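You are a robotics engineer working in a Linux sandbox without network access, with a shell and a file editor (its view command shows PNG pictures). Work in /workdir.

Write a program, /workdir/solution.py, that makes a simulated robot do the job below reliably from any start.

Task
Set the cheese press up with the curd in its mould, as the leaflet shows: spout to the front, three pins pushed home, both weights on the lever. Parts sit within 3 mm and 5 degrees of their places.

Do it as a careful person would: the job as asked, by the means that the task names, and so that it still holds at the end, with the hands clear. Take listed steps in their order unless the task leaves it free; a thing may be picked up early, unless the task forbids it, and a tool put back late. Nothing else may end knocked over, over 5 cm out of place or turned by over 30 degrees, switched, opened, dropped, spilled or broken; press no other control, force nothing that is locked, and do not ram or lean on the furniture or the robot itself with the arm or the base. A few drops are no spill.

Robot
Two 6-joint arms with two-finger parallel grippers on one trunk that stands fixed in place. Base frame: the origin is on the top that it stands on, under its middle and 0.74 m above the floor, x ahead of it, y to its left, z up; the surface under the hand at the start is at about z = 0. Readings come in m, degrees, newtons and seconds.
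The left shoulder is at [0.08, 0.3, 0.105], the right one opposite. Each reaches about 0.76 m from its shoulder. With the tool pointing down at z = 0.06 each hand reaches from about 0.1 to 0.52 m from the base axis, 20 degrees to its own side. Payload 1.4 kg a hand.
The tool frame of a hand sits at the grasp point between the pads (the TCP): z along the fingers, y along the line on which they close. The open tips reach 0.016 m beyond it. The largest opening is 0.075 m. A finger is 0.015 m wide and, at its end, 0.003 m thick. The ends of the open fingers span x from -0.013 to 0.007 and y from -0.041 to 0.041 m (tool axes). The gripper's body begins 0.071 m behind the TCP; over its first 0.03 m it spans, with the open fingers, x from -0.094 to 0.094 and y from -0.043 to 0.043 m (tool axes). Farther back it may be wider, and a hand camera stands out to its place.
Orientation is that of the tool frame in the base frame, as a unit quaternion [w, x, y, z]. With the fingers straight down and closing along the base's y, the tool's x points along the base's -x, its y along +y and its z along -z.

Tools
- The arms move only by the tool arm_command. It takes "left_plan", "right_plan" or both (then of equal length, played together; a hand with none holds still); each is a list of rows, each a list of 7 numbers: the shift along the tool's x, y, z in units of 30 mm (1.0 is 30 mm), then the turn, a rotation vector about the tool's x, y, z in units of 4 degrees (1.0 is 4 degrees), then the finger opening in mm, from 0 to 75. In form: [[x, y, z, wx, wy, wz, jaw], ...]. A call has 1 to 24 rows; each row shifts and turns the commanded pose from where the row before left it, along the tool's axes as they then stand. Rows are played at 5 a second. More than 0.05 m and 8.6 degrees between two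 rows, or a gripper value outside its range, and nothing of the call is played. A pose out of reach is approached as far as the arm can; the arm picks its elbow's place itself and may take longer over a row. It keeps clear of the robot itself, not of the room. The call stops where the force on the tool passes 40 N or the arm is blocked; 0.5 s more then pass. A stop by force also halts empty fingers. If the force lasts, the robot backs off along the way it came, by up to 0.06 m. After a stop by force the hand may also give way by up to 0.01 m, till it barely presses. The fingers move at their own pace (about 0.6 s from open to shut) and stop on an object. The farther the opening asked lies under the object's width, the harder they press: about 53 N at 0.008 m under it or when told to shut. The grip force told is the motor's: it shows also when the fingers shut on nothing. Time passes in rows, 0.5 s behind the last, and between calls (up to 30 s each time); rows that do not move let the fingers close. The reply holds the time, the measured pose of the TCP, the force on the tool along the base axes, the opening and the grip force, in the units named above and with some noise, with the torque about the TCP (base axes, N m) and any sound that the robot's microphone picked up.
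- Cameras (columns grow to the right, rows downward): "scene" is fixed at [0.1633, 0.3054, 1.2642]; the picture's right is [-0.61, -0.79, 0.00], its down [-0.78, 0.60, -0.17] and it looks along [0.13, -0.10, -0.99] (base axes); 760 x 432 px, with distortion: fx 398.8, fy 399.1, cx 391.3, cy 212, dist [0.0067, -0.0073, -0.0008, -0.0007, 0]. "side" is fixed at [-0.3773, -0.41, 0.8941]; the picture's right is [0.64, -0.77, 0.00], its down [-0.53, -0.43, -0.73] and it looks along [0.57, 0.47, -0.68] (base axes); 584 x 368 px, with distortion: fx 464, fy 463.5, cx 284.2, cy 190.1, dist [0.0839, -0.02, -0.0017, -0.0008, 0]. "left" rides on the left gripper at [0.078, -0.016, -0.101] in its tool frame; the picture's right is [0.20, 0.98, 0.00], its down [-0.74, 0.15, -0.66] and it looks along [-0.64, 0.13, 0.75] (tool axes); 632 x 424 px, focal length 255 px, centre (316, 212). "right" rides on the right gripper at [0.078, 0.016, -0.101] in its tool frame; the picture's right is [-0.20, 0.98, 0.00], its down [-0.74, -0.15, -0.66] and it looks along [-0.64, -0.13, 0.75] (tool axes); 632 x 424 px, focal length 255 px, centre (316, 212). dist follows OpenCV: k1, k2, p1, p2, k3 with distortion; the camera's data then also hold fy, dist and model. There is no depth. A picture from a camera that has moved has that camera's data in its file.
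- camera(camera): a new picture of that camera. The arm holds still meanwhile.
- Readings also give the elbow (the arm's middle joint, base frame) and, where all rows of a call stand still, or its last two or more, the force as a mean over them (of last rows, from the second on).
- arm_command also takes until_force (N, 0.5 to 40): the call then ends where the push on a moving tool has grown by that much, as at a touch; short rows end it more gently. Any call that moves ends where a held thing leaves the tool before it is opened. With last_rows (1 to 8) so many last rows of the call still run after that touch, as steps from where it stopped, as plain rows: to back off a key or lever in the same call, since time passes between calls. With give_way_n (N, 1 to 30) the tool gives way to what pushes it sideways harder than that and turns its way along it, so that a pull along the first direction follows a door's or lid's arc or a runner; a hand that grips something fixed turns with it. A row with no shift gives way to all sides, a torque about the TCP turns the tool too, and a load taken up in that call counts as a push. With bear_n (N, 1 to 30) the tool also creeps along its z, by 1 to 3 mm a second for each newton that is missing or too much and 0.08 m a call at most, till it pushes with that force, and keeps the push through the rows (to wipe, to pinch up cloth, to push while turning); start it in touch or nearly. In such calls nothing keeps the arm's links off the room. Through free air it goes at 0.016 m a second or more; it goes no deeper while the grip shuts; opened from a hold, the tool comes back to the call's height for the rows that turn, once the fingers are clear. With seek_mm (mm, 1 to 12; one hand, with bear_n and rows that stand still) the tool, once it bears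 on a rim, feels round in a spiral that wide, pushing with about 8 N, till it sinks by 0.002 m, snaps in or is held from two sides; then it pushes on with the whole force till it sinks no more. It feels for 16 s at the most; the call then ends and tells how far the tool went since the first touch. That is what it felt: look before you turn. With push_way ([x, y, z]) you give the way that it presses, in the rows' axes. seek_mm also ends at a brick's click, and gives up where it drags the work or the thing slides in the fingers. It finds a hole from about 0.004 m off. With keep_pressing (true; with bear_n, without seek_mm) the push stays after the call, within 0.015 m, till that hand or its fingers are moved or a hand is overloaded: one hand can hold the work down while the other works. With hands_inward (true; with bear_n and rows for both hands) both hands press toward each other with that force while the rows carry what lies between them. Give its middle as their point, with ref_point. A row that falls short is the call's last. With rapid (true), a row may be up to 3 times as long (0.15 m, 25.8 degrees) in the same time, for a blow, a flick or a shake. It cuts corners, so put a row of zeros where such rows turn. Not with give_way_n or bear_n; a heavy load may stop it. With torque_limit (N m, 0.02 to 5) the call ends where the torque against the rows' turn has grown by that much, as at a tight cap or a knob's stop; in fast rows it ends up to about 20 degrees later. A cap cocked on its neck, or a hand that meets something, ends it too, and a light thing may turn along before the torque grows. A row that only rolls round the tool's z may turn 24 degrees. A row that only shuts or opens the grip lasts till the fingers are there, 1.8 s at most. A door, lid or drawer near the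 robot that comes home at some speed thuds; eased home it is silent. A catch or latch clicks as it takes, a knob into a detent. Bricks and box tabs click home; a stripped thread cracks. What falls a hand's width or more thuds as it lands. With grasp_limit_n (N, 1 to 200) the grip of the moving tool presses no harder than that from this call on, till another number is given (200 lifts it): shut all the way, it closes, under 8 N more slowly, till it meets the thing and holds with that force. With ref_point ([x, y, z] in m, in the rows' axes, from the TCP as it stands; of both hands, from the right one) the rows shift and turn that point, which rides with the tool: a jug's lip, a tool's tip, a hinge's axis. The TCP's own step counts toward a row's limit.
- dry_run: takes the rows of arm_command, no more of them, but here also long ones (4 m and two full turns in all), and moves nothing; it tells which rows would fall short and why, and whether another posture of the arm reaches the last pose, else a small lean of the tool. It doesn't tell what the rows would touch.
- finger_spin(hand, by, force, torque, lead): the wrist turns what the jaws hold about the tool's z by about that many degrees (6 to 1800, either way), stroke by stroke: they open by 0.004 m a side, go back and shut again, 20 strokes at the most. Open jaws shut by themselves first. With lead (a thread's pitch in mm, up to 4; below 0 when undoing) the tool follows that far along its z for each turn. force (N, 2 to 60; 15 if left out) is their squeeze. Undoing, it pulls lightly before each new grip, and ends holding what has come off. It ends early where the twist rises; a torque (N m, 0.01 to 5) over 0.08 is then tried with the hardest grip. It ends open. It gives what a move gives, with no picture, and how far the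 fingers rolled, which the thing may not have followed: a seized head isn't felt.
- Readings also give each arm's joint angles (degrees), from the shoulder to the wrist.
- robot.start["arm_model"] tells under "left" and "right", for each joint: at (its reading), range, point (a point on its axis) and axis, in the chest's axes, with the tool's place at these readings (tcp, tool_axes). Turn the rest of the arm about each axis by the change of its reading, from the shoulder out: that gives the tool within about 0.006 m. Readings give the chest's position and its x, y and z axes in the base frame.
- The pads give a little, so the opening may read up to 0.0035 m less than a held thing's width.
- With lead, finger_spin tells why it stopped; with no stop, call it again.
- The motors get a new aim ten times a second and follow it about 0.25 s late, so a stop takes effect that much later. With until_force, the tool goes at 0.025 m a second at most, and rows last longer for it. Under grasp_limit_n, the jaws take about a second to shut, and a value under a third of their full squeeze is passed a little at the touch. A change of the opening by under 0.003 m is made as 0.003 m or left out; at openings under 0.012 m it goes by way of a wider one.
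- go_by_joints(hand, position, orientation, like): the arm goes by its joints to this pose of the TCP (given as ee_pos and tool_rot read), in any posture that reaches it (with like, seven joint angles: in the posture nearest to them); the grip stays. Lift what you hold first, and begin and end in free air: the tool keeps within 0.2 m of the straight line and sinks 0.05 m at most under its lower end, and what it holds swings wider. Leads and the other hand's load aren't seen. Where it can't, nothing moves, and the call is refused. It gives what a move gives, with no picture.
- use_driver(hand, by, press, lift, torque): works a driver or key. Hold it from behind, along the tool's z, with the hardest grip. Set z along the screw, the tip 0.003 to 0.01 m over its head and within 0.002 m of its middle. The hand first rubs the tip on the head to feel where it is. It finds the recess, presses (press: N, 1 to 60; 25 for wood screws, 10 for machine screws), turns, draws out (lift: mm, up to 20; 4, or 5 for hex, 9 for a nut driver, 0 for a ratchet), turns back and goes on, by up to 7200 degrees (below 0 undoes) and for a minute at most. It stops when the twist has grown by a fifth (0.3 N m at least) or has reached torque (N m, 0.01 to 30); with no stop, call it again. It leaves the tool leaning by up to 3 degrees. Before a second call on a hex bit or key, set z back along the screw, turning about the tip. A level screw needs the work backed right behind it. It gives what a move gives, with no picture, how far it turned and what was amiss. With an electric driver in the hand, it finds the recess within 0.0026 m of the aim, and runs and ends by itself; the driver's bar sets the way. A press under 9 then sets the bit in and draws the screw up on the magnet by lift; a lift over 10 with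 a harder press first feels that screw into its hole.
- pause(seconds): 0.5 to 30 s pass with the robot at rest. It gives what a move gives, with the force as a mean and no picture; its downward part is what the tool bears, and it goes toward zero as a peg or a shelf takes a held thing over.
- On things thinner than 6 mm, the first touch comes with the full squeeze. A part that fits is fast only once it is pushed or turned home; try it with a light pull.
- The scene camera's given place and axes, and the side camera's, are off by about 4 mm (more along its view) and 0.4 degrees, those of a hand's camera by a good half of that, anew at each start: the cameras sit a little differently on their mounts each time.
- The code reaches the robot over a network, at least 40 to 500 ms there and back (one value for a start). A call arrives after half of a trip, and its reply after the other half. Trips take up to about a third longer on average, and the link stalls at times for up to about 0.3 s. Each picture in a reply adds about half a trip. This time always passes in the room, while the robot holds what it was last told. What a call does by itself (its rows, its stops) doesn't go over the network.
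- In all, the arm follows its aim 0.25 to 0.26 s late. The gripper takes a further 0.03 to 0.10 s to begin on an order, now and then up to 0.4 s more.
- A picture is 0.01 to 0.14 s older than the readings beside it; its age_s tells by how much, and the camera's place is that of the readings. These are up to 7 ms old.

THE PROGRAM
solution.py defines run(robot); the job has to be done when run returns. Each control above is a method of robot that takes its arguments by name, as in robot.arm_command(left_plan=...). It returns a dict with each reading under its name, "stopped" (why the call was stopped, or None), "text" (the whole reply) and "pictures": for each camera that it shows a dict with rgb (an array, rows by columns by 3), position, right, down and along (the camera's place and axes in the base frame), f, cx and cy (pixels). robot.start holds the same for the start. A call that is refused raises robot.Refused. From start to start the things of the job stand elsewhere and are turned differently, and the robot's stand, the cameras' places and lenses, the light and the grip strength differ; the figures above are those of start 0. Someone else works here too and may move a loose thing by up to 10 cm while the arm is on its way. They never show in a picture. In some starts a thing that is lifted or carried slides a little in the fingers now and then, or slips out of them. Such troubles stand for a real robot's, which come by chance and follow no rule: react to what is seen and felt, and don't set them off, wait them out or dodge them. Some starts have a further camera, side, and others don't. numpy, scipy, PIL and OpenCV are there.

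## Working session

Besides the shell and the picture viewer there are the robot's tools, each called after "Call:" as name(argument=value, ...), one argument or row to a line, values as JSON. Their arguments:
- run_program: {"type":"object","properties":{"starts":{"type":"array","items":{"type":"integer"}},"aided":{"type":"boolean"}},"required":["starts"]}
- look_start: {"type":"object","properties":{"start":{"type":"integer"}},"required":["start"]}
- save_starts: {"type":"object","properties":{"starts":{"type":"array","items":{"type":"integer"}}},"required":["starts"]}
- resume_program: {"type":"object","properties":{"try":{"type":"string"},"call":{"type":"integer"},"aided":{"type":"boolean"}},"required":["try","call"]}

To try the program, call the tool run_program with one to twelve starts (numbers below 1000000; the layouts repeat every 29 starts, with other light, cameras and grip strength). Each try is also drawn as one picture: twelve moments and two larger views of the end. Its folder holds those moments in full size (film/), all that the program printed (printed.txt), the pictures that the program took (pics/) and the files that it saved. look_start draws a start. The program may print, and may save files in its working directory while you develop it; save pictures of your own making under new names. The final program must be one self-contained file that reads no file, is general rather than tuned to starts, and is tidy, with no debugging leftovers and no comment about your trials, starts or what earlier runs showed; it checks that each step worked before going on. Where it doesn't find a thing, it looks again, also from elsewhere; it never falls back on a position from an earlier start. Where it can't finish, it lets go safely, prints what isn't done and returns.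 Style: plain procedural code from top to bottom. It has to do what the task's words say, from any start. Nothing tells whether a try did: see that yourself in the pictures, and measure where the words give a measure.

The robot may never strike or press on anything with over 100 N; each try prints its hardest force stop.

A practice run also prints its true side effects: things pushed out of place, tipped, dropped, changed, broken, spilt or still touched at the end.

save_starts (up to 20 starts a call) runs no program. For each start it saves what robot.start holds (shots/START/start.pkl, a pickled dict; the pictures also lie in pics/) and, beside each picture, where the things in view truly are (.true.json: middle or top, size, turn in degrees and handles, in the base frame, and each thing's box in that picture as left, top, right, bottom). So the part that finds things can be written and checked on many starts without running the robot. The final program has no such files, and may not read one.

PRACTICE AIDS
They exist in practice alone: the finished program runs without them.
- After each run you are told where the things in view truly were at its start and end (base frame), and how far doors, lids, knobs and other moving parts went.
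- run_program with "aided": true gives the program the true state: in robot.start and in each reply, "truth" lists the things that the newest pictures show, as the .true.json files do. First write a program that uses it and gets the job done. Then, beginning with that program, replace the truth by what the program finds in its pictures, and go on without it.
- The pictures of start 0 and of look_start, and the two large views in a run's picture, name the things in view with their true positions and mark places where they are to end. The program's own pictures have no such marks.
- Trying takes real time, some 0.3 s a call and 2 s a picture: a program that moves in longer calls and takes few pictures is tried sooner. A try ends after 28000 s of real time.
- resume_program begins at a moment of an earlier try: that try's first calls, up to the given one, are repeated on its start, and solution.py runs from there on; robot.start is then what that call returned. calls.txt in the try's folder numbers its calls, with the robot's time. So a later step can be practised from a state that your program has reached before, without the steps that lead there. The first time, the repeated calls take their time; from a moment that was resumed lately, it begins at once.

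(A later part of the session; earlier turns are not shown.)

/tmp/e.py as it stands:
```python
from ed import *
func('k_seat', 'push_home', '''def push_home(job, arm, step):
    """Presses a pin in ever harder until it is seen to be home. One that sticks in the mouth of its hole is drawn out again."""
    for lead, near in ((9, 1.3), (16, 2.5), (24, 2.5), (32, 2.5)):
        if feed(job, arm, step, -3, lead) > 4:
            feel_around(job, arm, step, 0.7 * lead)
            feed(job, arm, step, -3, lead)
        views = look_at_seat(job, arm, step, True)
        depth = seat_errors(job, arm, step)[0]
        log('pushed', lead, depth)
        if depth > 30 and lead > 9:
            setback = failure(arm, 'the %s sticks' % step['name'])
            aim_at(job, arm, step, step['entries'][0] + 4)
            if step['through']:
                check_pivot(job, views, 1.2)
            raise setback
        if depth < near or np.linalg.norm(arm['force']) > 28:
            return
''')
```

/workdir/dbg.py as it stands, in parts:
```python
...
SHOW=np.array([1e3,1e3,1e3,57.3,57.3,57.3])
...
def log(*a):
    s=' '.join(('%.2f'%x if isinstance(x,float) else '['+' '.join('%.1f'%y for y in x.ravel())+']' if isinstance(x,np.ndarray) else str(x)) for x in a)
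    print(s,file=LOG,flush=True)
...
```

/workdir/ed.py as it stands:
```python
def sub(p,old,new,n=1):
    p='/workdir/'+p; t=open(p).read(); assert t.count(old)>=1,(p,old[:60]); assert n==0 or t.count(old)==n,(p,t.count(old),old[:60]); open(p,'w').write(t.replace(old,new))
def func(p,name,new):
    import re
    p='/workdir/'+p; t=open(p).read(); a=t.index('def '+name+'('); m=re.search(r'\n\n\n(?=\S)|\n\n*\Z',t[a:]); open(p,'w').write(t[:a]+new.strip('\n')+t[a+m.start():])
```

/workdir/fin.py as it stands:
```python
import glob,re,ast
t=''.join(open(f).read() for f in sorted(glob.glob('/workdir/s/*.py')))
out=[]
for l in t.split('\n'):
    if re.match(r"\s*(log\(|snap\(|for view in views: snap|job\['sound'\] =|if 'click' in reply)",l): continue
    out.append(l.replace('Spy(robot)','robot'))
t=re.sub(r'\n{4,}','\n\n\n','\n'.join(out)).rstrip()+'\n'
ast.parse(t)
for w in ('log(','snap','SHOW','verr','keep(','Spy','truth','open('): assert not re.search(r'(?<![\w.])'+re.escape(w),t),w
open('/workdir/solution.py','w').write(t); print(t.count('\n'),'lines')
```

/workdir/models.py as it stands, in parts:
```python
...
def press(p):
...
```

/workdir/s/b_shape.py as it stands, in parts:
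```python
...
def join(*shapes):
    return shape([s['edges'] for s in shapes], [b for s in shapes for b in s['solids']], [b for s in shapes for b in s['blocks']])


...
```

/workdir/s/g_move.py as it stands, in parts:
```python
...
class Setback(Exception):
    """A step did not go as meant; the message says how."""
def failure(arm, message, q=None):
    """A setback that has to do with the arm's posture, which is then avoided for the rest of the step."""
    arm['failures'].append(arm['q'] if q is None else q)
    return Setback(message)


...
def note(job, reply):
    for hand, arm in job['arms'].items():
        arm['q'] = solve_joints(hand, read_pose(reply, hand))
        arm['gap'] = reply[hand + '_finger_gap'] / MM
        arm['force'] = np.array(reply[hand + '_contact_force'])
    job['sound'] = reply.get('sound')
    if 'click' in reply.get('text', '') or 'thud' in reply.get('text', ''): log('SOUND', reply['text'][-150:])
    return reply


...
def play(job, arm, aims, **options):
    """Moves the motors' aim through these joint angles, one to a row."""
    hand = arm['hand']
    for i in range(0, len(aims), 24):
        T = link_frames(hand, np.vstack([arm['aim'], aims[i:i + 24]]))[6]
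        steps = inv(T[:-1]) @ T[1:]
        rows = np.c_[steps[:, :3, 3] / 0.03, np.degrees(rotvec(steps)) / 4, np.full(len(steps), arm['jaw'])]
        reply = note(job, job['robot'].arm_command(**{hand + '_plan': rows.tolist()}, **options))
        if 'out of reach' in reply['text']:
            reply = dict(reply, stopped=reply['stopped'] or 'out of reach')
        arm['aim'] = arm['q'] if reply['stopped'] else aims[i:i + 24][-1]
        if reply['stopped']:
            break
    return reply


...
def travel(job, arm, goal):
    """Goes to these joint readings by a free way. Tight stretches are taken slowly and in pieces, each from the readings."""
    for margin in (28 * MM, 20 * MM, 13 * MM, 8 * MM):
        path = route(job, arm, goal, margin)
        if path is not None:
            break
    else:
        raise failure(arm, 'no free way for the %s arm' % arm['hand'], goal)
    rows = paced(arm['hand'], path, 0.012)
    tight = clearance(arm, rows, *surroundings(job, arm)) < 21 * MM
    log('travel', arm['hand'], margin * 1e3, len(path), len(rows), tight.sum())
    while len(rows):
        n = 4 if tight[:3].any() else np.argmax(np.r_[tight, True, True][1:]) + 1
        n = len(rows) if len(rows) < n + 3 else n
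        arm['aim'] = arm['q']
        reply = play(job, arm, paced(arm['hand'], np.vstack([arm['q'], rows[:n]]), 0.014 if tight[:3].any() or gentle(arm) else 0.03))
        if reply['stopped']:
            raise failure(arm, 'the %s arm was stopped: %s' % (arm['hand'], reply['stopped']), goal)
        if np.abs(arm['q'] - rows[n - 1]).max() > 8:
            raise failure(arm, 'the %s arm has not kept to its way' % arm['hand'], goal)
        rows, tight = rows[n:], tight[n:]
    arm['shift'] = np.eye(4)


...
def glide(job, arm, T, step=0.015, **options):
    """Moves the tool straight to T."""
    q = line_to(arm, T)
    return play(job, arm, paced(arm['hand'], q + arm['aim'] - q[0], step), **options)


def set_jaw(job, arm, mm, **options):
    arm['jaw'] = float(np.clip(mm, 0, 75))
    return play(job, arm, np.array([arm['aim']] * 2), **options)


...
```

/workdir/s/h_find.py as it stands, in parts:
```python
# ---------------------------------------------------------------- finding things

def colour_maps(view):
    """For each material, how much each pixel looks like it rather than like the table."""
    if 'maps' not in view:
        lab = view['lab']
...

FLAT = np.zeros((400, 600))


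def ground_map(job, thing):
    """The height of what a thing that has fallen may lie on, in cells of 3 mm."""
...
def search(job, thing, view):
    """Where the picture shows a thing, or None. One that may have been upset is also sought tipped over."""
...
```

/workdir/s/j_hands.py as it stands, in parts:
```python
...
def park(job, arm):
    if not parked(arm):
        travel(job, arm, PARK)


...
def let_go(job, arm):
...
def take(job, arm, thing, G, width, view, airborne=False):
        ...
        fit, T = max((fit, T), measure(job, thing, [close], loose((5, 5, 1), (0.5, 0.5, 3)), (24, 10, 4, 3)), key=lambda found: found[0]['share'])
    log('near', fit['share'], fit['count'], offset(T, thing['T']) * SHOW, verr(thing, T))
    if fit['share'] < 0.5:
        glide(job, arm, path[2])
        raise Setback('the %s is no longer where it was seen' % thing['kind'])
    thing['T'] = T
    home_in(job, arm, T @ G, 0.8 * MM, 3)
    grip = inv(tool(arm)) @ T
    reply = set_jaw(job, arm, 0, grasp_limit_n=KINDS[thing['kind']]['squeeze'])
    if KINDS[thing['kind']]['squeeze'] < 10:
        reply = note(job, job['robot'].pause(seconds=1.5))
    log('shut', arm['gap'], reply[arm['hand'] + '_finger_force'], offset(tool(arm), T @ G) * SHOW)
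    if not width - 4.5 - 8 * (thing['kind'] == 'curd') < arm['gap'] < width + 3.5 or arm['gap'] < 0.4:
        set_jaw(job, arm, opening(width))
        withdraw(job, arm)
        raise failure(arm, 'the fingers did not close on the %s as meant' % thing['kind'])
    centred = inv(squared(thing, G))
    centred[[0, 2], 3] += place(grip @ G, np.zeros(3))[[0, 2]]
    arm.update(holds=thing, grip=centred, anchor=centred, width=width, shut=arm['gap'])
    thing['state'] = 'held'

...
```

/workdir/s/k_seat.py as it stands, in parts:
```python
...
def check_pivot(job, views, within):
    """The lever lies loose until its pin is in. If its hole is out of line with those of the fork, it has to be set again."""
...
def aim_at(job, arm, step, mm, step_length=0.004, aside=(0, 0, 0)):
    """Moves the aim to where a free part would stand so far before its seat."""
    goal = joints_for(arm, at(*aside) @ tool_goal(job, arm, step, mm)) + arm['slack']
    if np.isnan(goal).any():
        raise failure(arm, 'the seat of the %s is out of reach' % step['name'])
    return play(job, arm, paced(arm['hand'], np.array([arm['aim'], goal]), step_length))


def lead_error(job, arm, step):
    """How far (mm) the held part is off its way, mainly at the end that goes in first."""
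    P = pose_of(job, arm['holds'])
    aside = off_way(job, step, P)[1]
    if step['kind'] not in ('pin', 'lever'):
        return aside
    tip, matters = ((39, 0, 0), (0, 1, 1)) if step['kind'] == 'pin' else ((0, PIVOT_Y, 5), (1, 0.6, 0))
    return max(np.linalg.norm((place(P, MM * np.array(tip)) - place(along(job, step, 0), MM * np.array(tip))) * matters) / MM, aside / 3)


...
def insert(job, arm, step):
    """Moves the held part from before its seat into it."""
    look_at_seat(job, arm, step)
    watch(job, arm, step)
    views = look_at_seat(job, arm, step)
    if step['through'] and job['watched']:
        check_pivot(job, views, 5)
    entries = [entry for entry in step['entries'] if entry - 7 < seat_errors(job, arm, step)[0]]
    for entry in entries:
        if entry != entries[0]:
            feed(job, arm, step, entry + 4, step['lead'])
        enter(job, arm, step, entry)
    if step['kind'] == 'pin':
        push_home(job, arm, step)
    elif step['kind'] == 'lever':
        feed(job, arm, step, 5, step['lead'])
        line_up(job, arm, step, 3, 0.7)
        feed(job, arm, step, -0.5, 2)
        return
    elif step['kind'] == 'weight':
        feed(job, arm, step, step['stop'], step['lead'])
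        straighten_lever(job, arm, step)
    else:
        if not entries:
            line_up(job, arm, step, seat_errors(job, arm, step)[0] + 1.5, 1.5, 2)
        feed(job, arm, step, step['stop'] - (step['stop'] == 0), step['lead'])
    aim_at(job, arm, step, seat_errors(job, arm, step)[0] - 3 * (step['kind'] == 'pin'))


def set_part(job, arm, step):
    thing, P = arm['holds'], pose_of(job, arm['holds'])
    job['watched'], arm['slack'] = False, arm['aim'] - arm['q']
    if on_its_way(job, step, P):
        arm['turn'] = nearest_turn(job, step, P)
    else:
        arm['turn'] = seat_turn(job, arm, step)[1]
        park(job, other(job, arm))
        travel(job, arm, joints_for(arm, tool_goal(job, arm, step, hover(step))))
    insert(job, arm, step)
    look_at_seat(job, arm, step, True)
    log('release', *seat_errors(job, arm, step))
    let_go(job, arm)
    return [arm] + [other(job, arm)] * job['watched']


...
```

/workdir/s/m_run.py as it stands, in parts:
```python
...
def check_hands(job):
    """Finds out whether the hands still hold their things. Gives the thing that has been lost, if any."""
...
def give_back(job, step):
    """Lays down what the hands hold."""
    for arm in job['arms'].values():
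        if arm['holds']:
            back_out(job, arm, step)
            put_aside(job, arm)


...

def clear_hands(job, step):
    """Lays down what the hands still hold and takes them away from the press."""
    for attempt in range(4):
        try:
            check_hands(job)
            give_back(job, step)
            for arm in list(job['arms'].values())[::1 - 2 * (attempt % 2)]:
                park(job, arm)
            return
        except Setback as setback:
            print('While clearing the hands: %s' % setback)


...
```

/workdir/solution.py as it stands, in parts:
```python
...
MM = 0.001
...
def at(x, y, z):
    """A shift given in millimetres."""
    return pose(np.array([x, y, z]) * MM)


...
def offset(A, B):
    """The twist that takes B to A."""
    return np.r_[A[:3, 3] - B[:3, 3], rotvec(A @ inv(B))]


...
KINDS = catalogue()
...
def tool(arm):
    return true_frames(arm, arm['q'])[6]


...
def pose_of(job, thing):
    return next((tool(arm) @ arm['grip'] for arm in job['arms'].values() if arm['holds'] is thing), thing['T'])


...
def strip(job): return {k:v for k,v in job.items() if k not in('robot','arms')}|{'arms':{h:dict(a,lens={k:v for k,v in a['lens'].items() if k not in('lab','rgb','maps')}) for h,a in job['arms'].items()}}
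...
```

```bash
cd /workdir && sed -i "s#func('k_seat'#func('s/k_seat.py'#" /tmp/e.py && cat >> /tmp/e.py <<'EOF'
sub('s/k_seat.py', "check_pivot(job, views, 5)", "check_pivot(job, views, 3)")
sub('s/g_move.py', """        reply = note(job, job['robot'].arm_command(**{hand + '_plan': rows.tolist()}, **options))
""", """        try:
            reply = note(job, job['robot'].arm_command(**{hand + '_plan': rows.tolist()}, **options))
        except job['robot'].Refused as refusal:
            raise failure(arm, 'a move of the %s arm was refused: %s' % (hand, refusal))
""")
sub('s/g_move.py', """    for margin in (28 * MM, 20 * MM, 13 * MM, 8 * MM):
        path = route""", """    if np.isnan(goal).any():
        raise Setback('out of the %s arm\\'s reach' % arm['hand'])
    for margin in (28 * MM, 20 * MM, 13 * MM, 8 * MM):
        path = route""")
sub('s/g_move.py', """    job['sound'] = reply.get('sound')
    if 'click' in reply.get('text', '') or 'thud' in reply.get('text', ''): log('SOUND', reply['text'][-150:])
""", """    if 'click' in reply.get('text', '') or 'thud' in reply.get('text', ''): log('SOUND', reply['text'][-12:])
""")
sub('s/j_hands.py', """    reply = set_jaw(job, arm, 0, grasp_limit_n=KINDS[thing['kind']]['squeeze'])
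    if KINDS[thing['kind']]['squeeze'] < 10:
        reply = note(job, job['robot'].pause(seconds=1.5))
    log('shut', arm['gap'], reply[arm['hand'] + '_finger_force'], offset(tool(arm), T @ G) * SHOW)
""", """    set_jaw(job, arm, 0, grasp_limit_n=KINDS[thing['kind']]['squeeze'])
    if KINDS[thing['kind']]['squeeze'] < 10:
        note(job, job['robot'].pause(seconds=1.5))
    log('shut', arm['gap'], offset(tool(arm), T @ G) * SHOW)
""")
func('s/m_run.py', 'clear_hands', '''def lower_and_let_go(job, arm):
    """Where a held thing cannot be laid down anywhere, lowers it until something bears it and opens the fingers."""
    for _ in range(20):
        if tool(arm)[2, 3] < 30 * MM or glide(job, arm, at(0, 0, -20) @ tool(arm), 0.004, until_force=6)['stopped']:
            break
    let_go(job, arm)


def clear_hands(job, step):
    """Lays down what the hands still hold and takes them away from the press."""
    for attempt in range(5):
        try:
            check_hands(job)
            if attempt < 3:
                give_back(job, step)
            for arm in list(job['arms'].values())[::-1 if attempt % 2 else 1]:
                if arm['holds']:
                    lower_and_let_go(job, arm)
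                park(job, arm)
            return
        except Setback as setback:
            print('While clearing the hands: %s' % setback)
''')
EOF
PYTHONPATH=. python3 /tmp/e.py && grep -n "sound" s/*.py dbg.py | head; python3 fin.py && cat > /tmp/lint.py <<'EOF'
import ast,builtins,re
src=open('/workdir/solution.py').read(); t=ast.parse(src)
names=[n.id for n in ast.walk(t) if isinstance(n,ast.Name) and isinstance(n.ctx,ast.Load)]
top=set()
for n in t.body:
    if isinstance(n,(ast.FunctionDef,ast.ClassDef)): top.add(n.name)
    elif isinstance(n,ast.Assign):
        top|={m.id for x in n.targets for m in ast.walk(x) if isinstance(m,ast.Name)}
    elif isinstance(n,(ast.Import,ast.ImportFrom)): top|={a.asname or a.name for a in n.names}
print('unused top',[x for x in top if x not in names])
defs=[n.name for n in t.body if isinstance(n,ast.FunctionDef)]
print('dups',{d for d in defs if defs.count(d)>1})
for f in t.body:
    if isinstance(f,ast.FunctionDef):
        st={n.id for n in ast.walk(f) if isinstance(n,ast.Name) and isinstance(n.ctx,ast.Store)}|{a.arg for n in ast.walk(f) if isinstance(n,ast.arguments) for a in n.args+([n.vararg] if n.vararg else [])+([n.kwarg] if n.kwarg else [])}|{n.name for n in ast.walk(f) if isinstance(n,(ast.ExceptHandler,ast.FunctionDef)) and n.name and n is not f}
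        ld={n.id for n in ast.walk(f) if isinstance(n,ast.Name) and isinstance(n.ctx,ast.Load)}
        u=st-ld-{'_'}; und=ld-st-top-set(dir(builtins))
        if u or und: print(f.name,'unused',u,'undefined',und)
        sh=(st&top)
        if sh: print('  shadows',f.name,sh)
L=[len(l) for l in src.split('\n')]
print(len(L),'lines; >120:',sum(l>120 for l in L),'>140:',sum(l>140 for l in L),'>160',sum(l>160 for l in L),max(L))
EOF
python3 /tmp/lint.py
```

```text
2276 lines
unused top ['run']
dups set()
  shadows shape {'solids'}
  shadows edge_points {'along'}
  shadows hidden {'solids'}
  shadows contour {'along'}
  shadows obstacles {'other'}
  shadows free_spots {'lying'}
  shadows table_stop {'lying'}
  shadows put_aside {'lying'}
set_part unused {'thing'} undefined set()
2277 lines; >120: 166 >140: 42 >160 7 182
```

```bash
cd /workdir && cat s/i_grips.py
```

```text
# ---------------------------------------------------------------- choosing grips

def opening(width):
    return np.minimum(np.maximum(width + 14, 18), 75)


def hand_balls(arm, G, jaw):
    """The balls of the hand alone, with the tool at G."""
    q = np.array([0.0, 0, 90, 60, 90, 0])
    P, r = arm_balls(arm, q, jaw)
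    keep = np.r_[:len(r) - LINKS, len(r) - 4:len(r)]
    return place(G @ inv(true_frames(arm, q)[6]), P[keep]), r[keep]


def squared(thing, G):
    """The grip once the fingers are shut: a pin that is taken askew rolls square between them."""
    return rx(-np.degrees(np.arctan(G[..., 2, 1] / G[..., 1, 1]))) @ G if thing['kind'] == 'pin' else G


def own_grips(arm, sort):
    """Which of a sort's grips keep the hand off the thing itself."""
    K = KINDS[sort]
    fits = np.zeros(len(K['grips']), bool)
    for width in np.unique(K['widths']):
        same = K['widths'] == width
        d = distances(*hand_balls(arm, K['grips'][same], opening(width)), K['shape']['blocks'])
        fits[same] = (d[:, FINGERS:].min(1) > 4 * MM) & ((d[:, :FINGERS].min(1) > 2 * MM) | (width < 5))
    return np.flatnonzero(fits)


def seat_of(job, step):
    """Where the step's part belongs, by the latest look at what it sits on."""
    return (job['parts'][step['onto']] if step['onto'] else job['press'])['T'] @ step['seat']


def along(job, step, mm):
    """The part's pose so far before its seat."""
    base = (job['parts'][step['onto']] if step['onto'] else job['press'])['T']
    return base @ pose((np.multiply.outer(mm, step['way']) + 0.4 * UP * (step['kind'] == 'pin')) * MM) @ step['seat']


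def meeting_point(step, P):
    """Where a part at P meets its seat."""
    return place(P, MM * np.array(MEETS.get(step['kind'], (0, 0, 0))))


def nearest_turn(job, step, P):
    turns = KINDS[step['kind']]['turns']
    return turns[np.argmax(np.einsum('ij,nij->n', P[:3, :3], (seat_of(job, step) @ turns)[:, :3, :3]))]


def off_way(job, step, P):
    """How far (mm) a part at P is before its seat, and how far its farthest point is off the way there."""
    K, seat = KINDS[step['kind']], along(job, step, 0) @ nearest_turn(job, step, P)
    way = unit(along(job, step, 1)[:3, 3] - seat[:3, 3])
    points = K['balls'][:, :3] * (UP if len(K['turns']) > 2 else 1)
    errors = (place(P, points) - place(seat, points)) / MM
    return (meeting_point(step, P) - meeting_point(step, seat)) @ way / MM, np.linalg.norm(errors - np.outer(errors @ way, way), axis=1).max()


def on_its_way(job, step, P):
    """Whether a part at P is already in its seat or in the way to it."""
    depth, aside = off_way(job, step, P)
    return bool(-8 < depth < hover(step) + 3 and aside < 16)


def hover(step):
    return step['entries'][0] + (11 if step['kind'] == 'lever' else 7)


def nest(job, step):
    """The mould, for a part that goes into it: the fingers are kept off that by how they grip."""
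    return [job['parts']['mould']] if step['onto'] == 'mould' else []


def placing_ease(job, arm, thing, step, G, widths):
    """For each turn of the part at its seat and each grip, the ease of setting it there."""
    path = along(job, step, np.linspace(step['stop'], hover(step), 4))
    T = path @ (KINDS[step['kind']]['turns'][:, None] @ G)[:, :, None]
    blocks = obstacles(job, [thing] + nest(job, step))
    over_rim = (G[:, 2, 2] < -0.44) | (step['onto'] != 'mould')
    return np.where(over_rim, np.minimum(ease(arm, T, opening(widths), blocks), ease(arm, T[:, :, :2], widths, blocks)), -1)


def approach(T, airborne=False):
    """Tool poses from the grip T back to where the fingers are clear of the thing: upward between them, or in the air backward."""
    way = -T[..., :3, 2] if airborne else unit(UP - T[..., :3, 1] * T[..., 2:3, 1])
    return pose(way[..., None, :] * np.array([[0], [0.025], [0.055]])) @ T[..., None, :, :]


def grip_table(job, thing, step):
    """For each arm: the grips it can use, their ease at the seat, and their best turn and ease where the thing lies."""
    K, table = KINDS[step['kind']], {}
    for hand, arm in job['arms'].items():
        g = own_grips(arm, step['kind'])
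        there = placing_ease(job, arm, thing, step, squared(thing, K['grips'][g]), K['widths'][g]).max(0)
        G = K['turns'][:, None] @ K['grips'][g]
        blocks = obstacles(job, [thing] + nest(job, step) * on_its_way(job, step, thing['T']))
        here = ease(arm, approach(thing['T'] @ G), opening(K['widths'][g]), blocks)
        table[hand] = {'G': G, 'width': K['widths'][g], 'cost': K['costs'][g], 'there': there, 'here': here.max(0), 'turn': here.argmax(0)}
    return table


def good_grips(options, most, rest=None):
    """The grips that serve best at the seat, with their widths and worths. For a thing at rest they have to come from above."""
    G = options['G']
    widths, there, worth = (np.broadcast_to(v, G.shape[:2]) for v in (options['width'], options['there'], options['there'] - 0.5 * options['cost']))
    usable = there > 0.15
    if rest is not None:
        usable &= ((rest @ G)[..., 2, 2] < -0.45) & (np.abs((rest @ G)[..., 2, 1]) < 0.4)
    best = np.argsort(-worth[usable])[:most]
    return G[usable][best], widths[usable][best], worth[usable][best]


def ways_to_lay(thing, G):
    """How a thing that is held by G can be put on the table: its pose as it is let go, how it then rests, and a discount.
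    First upright, then at the slants from which it rights itself, then tipped over."""
    K = KINDS[thing['kind']]
    slants = [(ry(s * slant), 1 - slant / 200) for slant in range(15, K['righting'] + 1, 14) for s in (1, -1)[:1 + (len(K['turns']) == 1)]]
    ways = [(K['rests'][0], K['rests'][0], 1)] + [(let_down(thing['kind'], T[None], FLAT)[0], K['rests'][0], discount) for T, discount in slants]
    ways += [(rest, rest, 0.6) for rest in K['rests'] if -1 < rest[2, 2] < 1]
    return [(T @ K['turns'][np.argmin((T @ K['turns'] @ G)[:, 2, 2])], rest, discount) for T, rest, discount in ways]


def free_spots(job, arm, thing, G, width, lying):
    """Places on the bare table for a thing that is held by G and is to be let go lying so, and the ease of laying it there."""
    K, rng = KINDS[thing['kind']], np.random.default_rng(2)
    X = pose(rng.uniform((0.14, -0.42, 0), (0.52, 0.42, 0), (2500, 3)) + job['press']['T'][:3, 3] * (0, 1, 0)) @ rz(rng.uniform(0, 360, 2500))
    blocks = obstacles(job, [thing])
    robot = TRUNK + shoulder_blocks(300, 165) + shoulder_blocks(-300, 165)
    P, r = place(X @ lying, K['balls'][:, :3]), K['balls'][:, 3]
    X = X[(distances(P, r, blocks).min(1) > (22 + 15 * (lying[2, 2] < 0.99)) * MM) & (distances(P, r, robot).min(1) > 38 * MM)][:500]
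    return X, ease(arm, approach(X @ lying @ G), opening(width), blocks)


def table_stop(job, arm, thing, G, width, table):
    """A free spot where a thing held by G can be laid down and taken up again for its seat."""
    best, blocks = {'worth': -1}, obstacles(job, [thing])
    for lying, rest, discount in ways_to_lay(thing, G):
        if best['worth'] > 0.5 * discount or (lying @ G)[2, 2] > -0.25:
            continue
        X, first = free_spots(job, arm, thing, G, width, lying)
        seconds = [(job['arms'][hand], *good_grips(options, 150, rest)) for hand, options in table.items()]
        for i in np.argsort(0.3 * np.linalg.norm(X[:, :3, 3] - thing['T'][:3, 3], axis=1) - first)[:60]:
            for taker, G2, widths, worth in seconds:
                if len(G2) and discount * first[i] > max(best['worth'], 0):
                    second = np.minimum(ease(taker, approach(X[i] @ rest @ G2), opening(widths), blocks), worth)
                    best = max(best, {'worth': discount * min(first[i], second.max()), 'T': X[i] @ lying, 'taker': None}, key=lambda b: b['worth'])
            if best['worth'] > 0.7 * discount:
                break
    return best


def air_stop(job, arm, thing, G, width, table):
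    """A pose in the air where the other hand can take a thing held by G for its seat."""
    taker, rng = other(job, arm), np.random.default_rng(3)
    G2, widths, worth = good_grips(table[taker['hand']], 72)
    X = pose(rng.uniform((0.2, -0.15, 0.12), (0.5, 0.15, 0.34), (1500, 3))) @ rz(rng.uniform(0, 360, 1500)) @ ry(rng.uniform(-50, 50, 1500))
    K, blocks = KINDS[thing['kind']], obstacles(job, [thing])
    X = X[distances(place(X, K['balls'][:, :3]), K['balls'][:, 3], blocks).min(1) >= 35 * MM]
    first = ease(arm, approach(X @ G, True), opening(width), blocks)
    X, first = X[first > 0.5], first[first > 0.5]
    P, r = hand_balls(arm, G, opening(width))
    best = {'worth': -1}
    for g in np.argsort(-worth) if len(X) else ():
        P2, r2 = hand_balls(taker, G2[g], opening(widths[g]))
        between = (np.linalg.norm(P[:, None] - P2, axis=2) - r[:, None] - r2).min()
        bound = min(worth[g], (between - 30 * MM) / (30 * MM))
        if bound <= max(best['worth'], 0):
            continue
        second = np.minimum(ease(taker, approach(X @ G2[g], True), opening(widths[g]), blocks), first)
        for i in np.argsort(-second)[:8]:
            if min(second[i], bound) > max(best['worth'], 0):
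                (A, a), (B, b) = (arm_balls(who, joints_for(who, X[i] @ grip), 40) for who, grip in ((arm, G), (taker, G2[g])))
                between = (np.linalg.norm(A[:, None] - B, axis=2) - a[:, None] - b).min()
                found = {'worth': min(second[i], bound, (between - 30 * MM) / (30 * MM)), 'T': X[i], 'taker': taker, 'G': G2[g], 'width': widths[g]}
                best = max(best, found, key=lambda b: b['worth'])
    return best


def best_stop(job, arm, thing, G, width, table):
    """Where a thing that is held by G should change its grip."""
    stop = table_stop(job, arm, thing, G, width, table)
    if stop['worth'] < 0.35 and thing['kind'] in ('beam', 'lever'):
        stop = max(stop, air_stop(job, arm, thing, G, width, table), key=lambda s: s['worth'])
    return stop


def choose_grip(job, thing, step):
    """The arm and grip to take a thing with: for its seat if that is easy enough, else for a stop on the way."""
    table, choices = grip_table(job, thing, step), []
    for hand, o in table.items():
        for g in np.flatnonzero(o['here'] > 0):
            choices.append({'arm': job['arms'][hand], 'G': o['G'][o['turn'][g], g], 'width': o['width'][g], 'lift': o['here'][g] - 0.5 * o['cost'][g],
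                            'direct': min(o['here'][g], o['there'][g]), 'worth': min(o['here'][g], o['there'][g]) * 0.8 + 0.1 * (o['here'][g] + o['there'][g]) - 0.5 * o['cost'][g]})
    if not choices:
        raise Setback('no grip on the ' + thing['kind'])
    direct = max(choices, key=lambda c: c['worth'] + 9 * (c['direct'] > 0.3) + 9 * (c['direct'] > 0))
    if direct['direct'] > 0.3:
        return direct
    best, order = dict(direct, worth=direct['direct'] + 0.15 * (direct['direct'] > 0)), sorted(choices, key=lambda c: -c['lift'])
    for choice in order[:2] + order[2:120:9]:
        if choice['lift'] > best['worth']:
            stop = best_stop(job, choice['arm'], thing, squared(thing, choice['G']), choice['width'], table)
            best = max(best, dict(choice, worth=min(stop['worth'], choice['lift']), stop=stop), key=lambda c: c['worth'])
        if best['worth'] > 0.55:
            break
    return best if best['worth'] > 0 else order[0]


def grip_worth(job, thing, step):
    try:
        choice = choose_grip(job, thing, step)
    except Setback:
        return -9
    return choice['worth'] - 0.3 * ('stop' in choice)
```

```bash
cd /workdir && cat > /tmp/e.py <<'EOF'
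from ed import *
import re
def ren(p,name,old,new):
    p='/workdir/'+p; t=open(p).read(); a=t.index('def '+name+'('); m=re.search(r'\n\n\n(?=\S)|\n\n*\Z',t[a:]); body=t[a:a+m.start()]
    parts=re.split(r'("""[\s\S]*?""")',body)
    body=''.join(x if x.startswith('"""') else re.sub(r"(?<![\w'.])"+old+r"(?![\w'(])",new,x) for x in parts)
    open(p,'w').write(t[:a]+body+t[a+m.start():])
ren('s/b_shape.py','edge_points','along','tangent'); ren('s/d_vision.py','contour','along','tangent')
ren('s/f_plan.py','obstacles','other','left_out')
for p,f in (('s/i_grips.py','free_spots'),('s/i_grips.py','table_stop'),('s/j_hands.py','put_aside')): ren(p,f,'lying','laid')
import glob
for f in glob.glob('/workdir/s/*.py')+glob.glob('/workdir/*.py'):
    if f.endswith(('solution.py','ed.py')): continue
    t=open(f).read(); u=re.sub(r"(?<![\w'])solids\(job",'solids_around(job',t)
    if u!=t: open(f,'w').write(u)
sub('s/k_seat.py',"    thing, P = arm['holds'], pose_of(job, arm['holds'])\n    job['watched'], arm['slack']","    P = pose_of(job, arm['holds'])\n    job['watched'], arm['slack']")
sub('s/k_seat.py',"def set_part(job, arm, step):\n",'def set_part(job, arm, step):\n    """Sets the held part in its seat and lets go; gives the arms whose cameras look at it."""\n')
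sub('s/i_grips.py',"""            choices.append({'arm': job['arms'][hand], 'G': o['G'][o['turn'][g], g], 'width': o['width'][g], 'lift': o['here'][g] - 0.5 * o['cost'][g],
                            'direct': min(o['here'][g], o['there'][g]), 'worth': min(o['here'][g], o['there'][g]) * 0.8 + 0.1 * (o['here'][g] + o['there'][g]) - 0.5 * o['cost'][g]})
""","""            here, there, cost = o['here'][g], o['there'][g], 0.5 * o['cost'][g]
            choices.append({'arm': job['arms'][hand], 'G': o['G'][o['turn'][g], g], 'width': o['width'][g],
                            'lift': here - cost, 'direct': min(here, there),
                            'worth': 0.8 * min(here, there) + 0.1 * (here + there) - cost})
""")
sub('s/h_find.py',"FLAT = np.zeros((400, 600))\n\n\n","")
sub('s/h_find.py',"# ---------------------------------------------------------------- finding things\n","# ---------------------------------------------------------------- finding things\n\nFLAT = np.zeros((400, 600))\n\n")
EOF
PYTHONPATH=. python3 /tmp/e.py && cat > wrap.py <<'EOF'
import tokenize,io,ast,textwrap,re
W=120
def scan(src):
    """per physical line: list of (col, depth, opencol, weight) break candidates"""
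    out={}; stack=[]; prev=None
    for t in tokenize.generate_tokens(io.StringIO(src).readline):
        if t.type in (tokenize.NL,tokenize.NEWLINE,tokenize.INDENT,tokenize.DEDENT,tokenize.COMMENT): 
            if t.type!=tokenize.COMMENT: prev=None
            continue
        if prev and prev.end[0]==t.start[0] and t.start[1]>prev.end[1]:
            w=None
            if t.string=='for': w=0
            elif prev.string==',' and not (stack and stack[-1][2]): w=1
            elif t.string in('if','else'): w=1.2
            elif t.string in('or','and'): w=2
            elif t.string in '&|' and t.type==tokenize.OP: w=2.5
            elif t.string in('+','-') and prev.string not in(',','=','(',':','return','in','else','*','/','<','>','>=','<=','@','+=','*=','-=','if','and','or') : w=3
            elif t.string in('*','@','/','%') and prev.string not in(',','='): w=4
            if w is not None: out.setdefault(t.start[0],[]).append((t.start[1],len(stack),stack[-1][1] if stack else None,w))
        if t.string=='for' and stack: stack[-1][2]=True
        if t.string=='in' and stack: stack[-1][2]=False
        if t.type==tokenize.OP and t.string in '([{': stack.append([t.start[0],t.start[1],False])
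        if t.type==tokenize.OP and t.string in ')]}': stack.pop()
        prev=t
    return out
def wrap(src):
    ref=ast.dump(ast.parse(src)); skip=set()
    while True:
        L=src.split('\n'); C=scan(src)
        i=next((i for i,l in enumerate(L) if len(l)>W and l not in skip),None)
        if i is None: break
        l=L[i]; best=None
        ind=len(l)-len(l.lstrip())
        for col,d,oc,w in C.get(i+1,[]):
            if col-1>W or col<ind+25: continue
            if d==0:
                m=re.match(r"\s*(return |if |elif |[\w\[\]', :.]+ [-+*&|]?= )",l)
                if not m or col<m.end()+8 or col>W-1 or (i+1<len(L) and L[i+1].startswith(' '*(ind+9))): continue
                e=m.end(); colon=l.endswith(':')
                pad=e+1+(4 if colon and e+1==ind+4 else 0)
                new=[l[:e]+'('+l[e:col].rstrip(),' '*pad+(l[col:-1]+'):' if colon else l[col:]+')')]
                cost=3+w
            else:
                new=[l[:col].rstrip(),' '*(oc+1)+l[col:]]; cost=3*d+w
                if oc+1>=col-8: continue
            cost+=6*(len(new[1])>W)+abs(len(new[0])-100)/40+3*(len(new[1].strip())<16)+max(0,len(new[1])-len(new[1].lstrip())-55)/6
            if best is None or cost<best[0]: best=(cost,new)
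        if best is None: skip.add(l); continue
        t='\n'.join(L[:i]+best[1]+L[i+1:])
        try: ok=ast.dump(ast.parse(t))==ref
        except SyntaxError: ok=False
        if ok: src=t
        else: skip.add(l)
    def doc(m):
        if all(len(x)<=W for x in m.group(0).split('\n')): return m.group(0)
        return textwrap.fill('"""'+' '.join(m.group(1).split())+'"""',W,initial_indent='    ',subsequent_indent='    ',break_on_hyphens=False)
    return re.sub(r'^    """([\s\S]*?)"""',doc,src,flags=re.M)
EOF
sed -i "s/^ast.parse(t)$/from wrap import wrap\nt=wrap(t); ast.parse(t)/" fin.py && time python3 fin.py && python3 /tmp/lint.py && awk 'length>120{print NR": "length": "substr($0,1,170)}' solution.py
```

```text
2444 lines
unused top ['run']
dups set()
2445 lines; >120: 0 >140: 0 >160 0 120
real	0m30.378s
user	0m28.765s
sys	0m0.658s
```

```bash
cd /workdir && sed -n '1,12p;330,372p' solution.py && tail -32 solution.py && grep -n -i "trial\|start [0-9]\|run 0\|debug\|TODO" solution.py | head; cp solution.py old/clean_041.py; rm -rf old/s_041; cp -r s old/s_041; cp /tmp/lint.py lint.py
```

```text
"""Sets up the cheese press: tray, mould, curd, follower, beam, two pins, plunger, lever, third pin, two weights.

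Things are found by fitting their outlines to the pictures. The arms' readings are calibrated against the press,
which stands fixed, and every part is measured again in the hand before it goes into its place.
Lengths are in metres and poses are 4 x 4 matrices, unless a name or a note says otherwise.
"""
import cv2
import numpy as np
from scipy.spatial import ConvexHull
from scipy.spatial.transform import Rotation

# ---------------------------------------------------------------- poses
    by_peg = [grip for turn in (0, 180)
              for grip in pinches([0], 30, 7, range(-10, 51, 5), at(0, PEG_Y, 0) @ rz(turn), cost=0.7)]
    by_mould = pinches([0], 52, 66, [*range(-10, 46, 5), *steep]) + side_pinches(42, 66, (72, 84, 96))
    by_curd = pinches([0], 45, 58, [*range(0, 41, 5), *steep]) + side_pinches(32, 58, (72, 84, 96))
    by_knob = pinches([0], 24, 28,
                      range(-10, 46, 5)) + side_pinches(24, 28, (68, 80, 92)) + side_pinches(5, 58, range(90, 151, 15))
    by_cap = pinches([0], 63, 40, [*range(-10, 50, 5), *steep, 70, 80, -70, -80],
                     floor=56) + side_pinches(66, 40, (90, 105))
    by_stem = side_pinches(20, 16, range(55, 146, 15)) + side_pinches(40, 16, range(70, 116, 15))
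    pin = join(box(-39, -11.5, -7.9, 7.9, -7.8, 7.8, RED, CREASE, 1),
               shifted(drum(3.95, -13, 39, WOOD, OUTLINE, 2.5), ry(90)))
    return {
        'press': kind(press_shape()),
        'tray': kind(tray_shape(), grips=by_rim),
        'mould': kind(tube(29.5, 33, 0, 78, PALE, OUTLINE, 1.1), round_, by_mould, 20,
                      (upright, at(-39, 0, 33) @ ry(90))),
        'curd': kind(drum(28.2, 0, 58, CREAM, OUTLINE, 4.2), round_, by_curd, 5.2,
                     (upright, at(0, 0, 6), at(-29, 0, 28.2) @ ry(90))),
        'follower': kind(join(drum(29.1, 0, 9.8, GREEN, CREASE, 0.6), drum(13.9, 9, 34, GREEN, OUTLINE, 1.5)),
                         round_, by_knob,
                         rests=(upright, at(-9, 0, 29.6) @ ry(122), at(0, 0, 34) @ ry(180)), righting=57),
        'beam': kind(beam_shape(), (0, 180), beam_grips, rests=(upright, at(-12, 0, 23) @ ry(90))),
        'pin': kind(pin, grips=by_head, rests=(at(0, 0, 8),)),
        'plunger': kind(join(drum(20, 58.4, 74, WOOD, OUTLINE, 1.6), drum(7.9, 0, 62, WOOD, OUTLINE, 3)),
                        round_, by_cap + by_stem,
                        rests=(upright, at(-40, 0, 7.1) @ ry(77.7), at(0, 0, 74) @ ry(180)), righting=0),
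        'lever': kind(lever_shape(), grips=lever_grips + by_peg,
                      rests=(upright, *[at(-13 * s, 0, 9.6) @ rx(-1.1) @ ry(90 * s) for s in (1, -1)]), righting=0),
        'weight': kind(join(drum(26, 0, 17, BLACK, OUTLINE, 0.9), rim(4.8, 17, 1, -1, BLACK)), round_,
                       pinches([0], 0, 52, range(-10, 51, 5), floor=2.5)),
        'leaflet': kind(leaflet_shape()),
        'plunger stand': kind(box(-28, 28, -28, 28, 0, 26, DARK), (0, 90, 180, 270)),
        'curd stand': kind(drum(40, 0, 6, PALE, OUTLINE), round_),
    }


def leaflet_step(name, sort, seat, entries, way=UP, onto=None, stop=0.0, lead=3.0, through=None):
    """A part goes to its seat on the press, or on the part of an earlier step. It comes from the given way, meets
    openings at the entries and is let go at the stop (both in mm before the seat). The arm is soft, so it presses
    the harder the farther its aim runs ahead of the part: the lead (mm) is the most that this may be."""
    return {'name': name, 'kind': sort, 'seat': seat, 'entries': entries, 'way': np.array(way, float),
            'onto': onto, 'stop': stop, 'lead': lead, 'through': through}

    let_go(job, arm)


def clear_hands(job, step):
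    """Lays down what the hands still hold and takes them away from the press."""
    for attempt in range(5):
        try:
            check_hands(job)
            if attempt < 3:
                give_back(job, step)
            for arm in list(job['arms'].values())[::-1 if attempt % 2 else 1]:
                if arm['holds']:
                    lower_and_let_go(job, arm)
                park(job, arm)
            return
        except Setback as setback:
            print('While clearing the hands: %s' % setback)


def run(robot):
    job, step = new_job(robot), LEAFLET[0]
    try:
        get_bearings(job)
        for step in LEAFLET:
            arms = do_step(job, step)
            if step['onto'] == 'mould':
                keep_seated(job, LEAFLET[1], arms)
    except Setback as setback:
        print('Stopped: %s.' % setback)
    clear_hands(job, step)
    left = [step['name'] for step in LEAFLET if step['name'] not in job['parts']]
    print('Not done: %s.' % ', '.join(left) if left else 'The cheese press is set up.')
```

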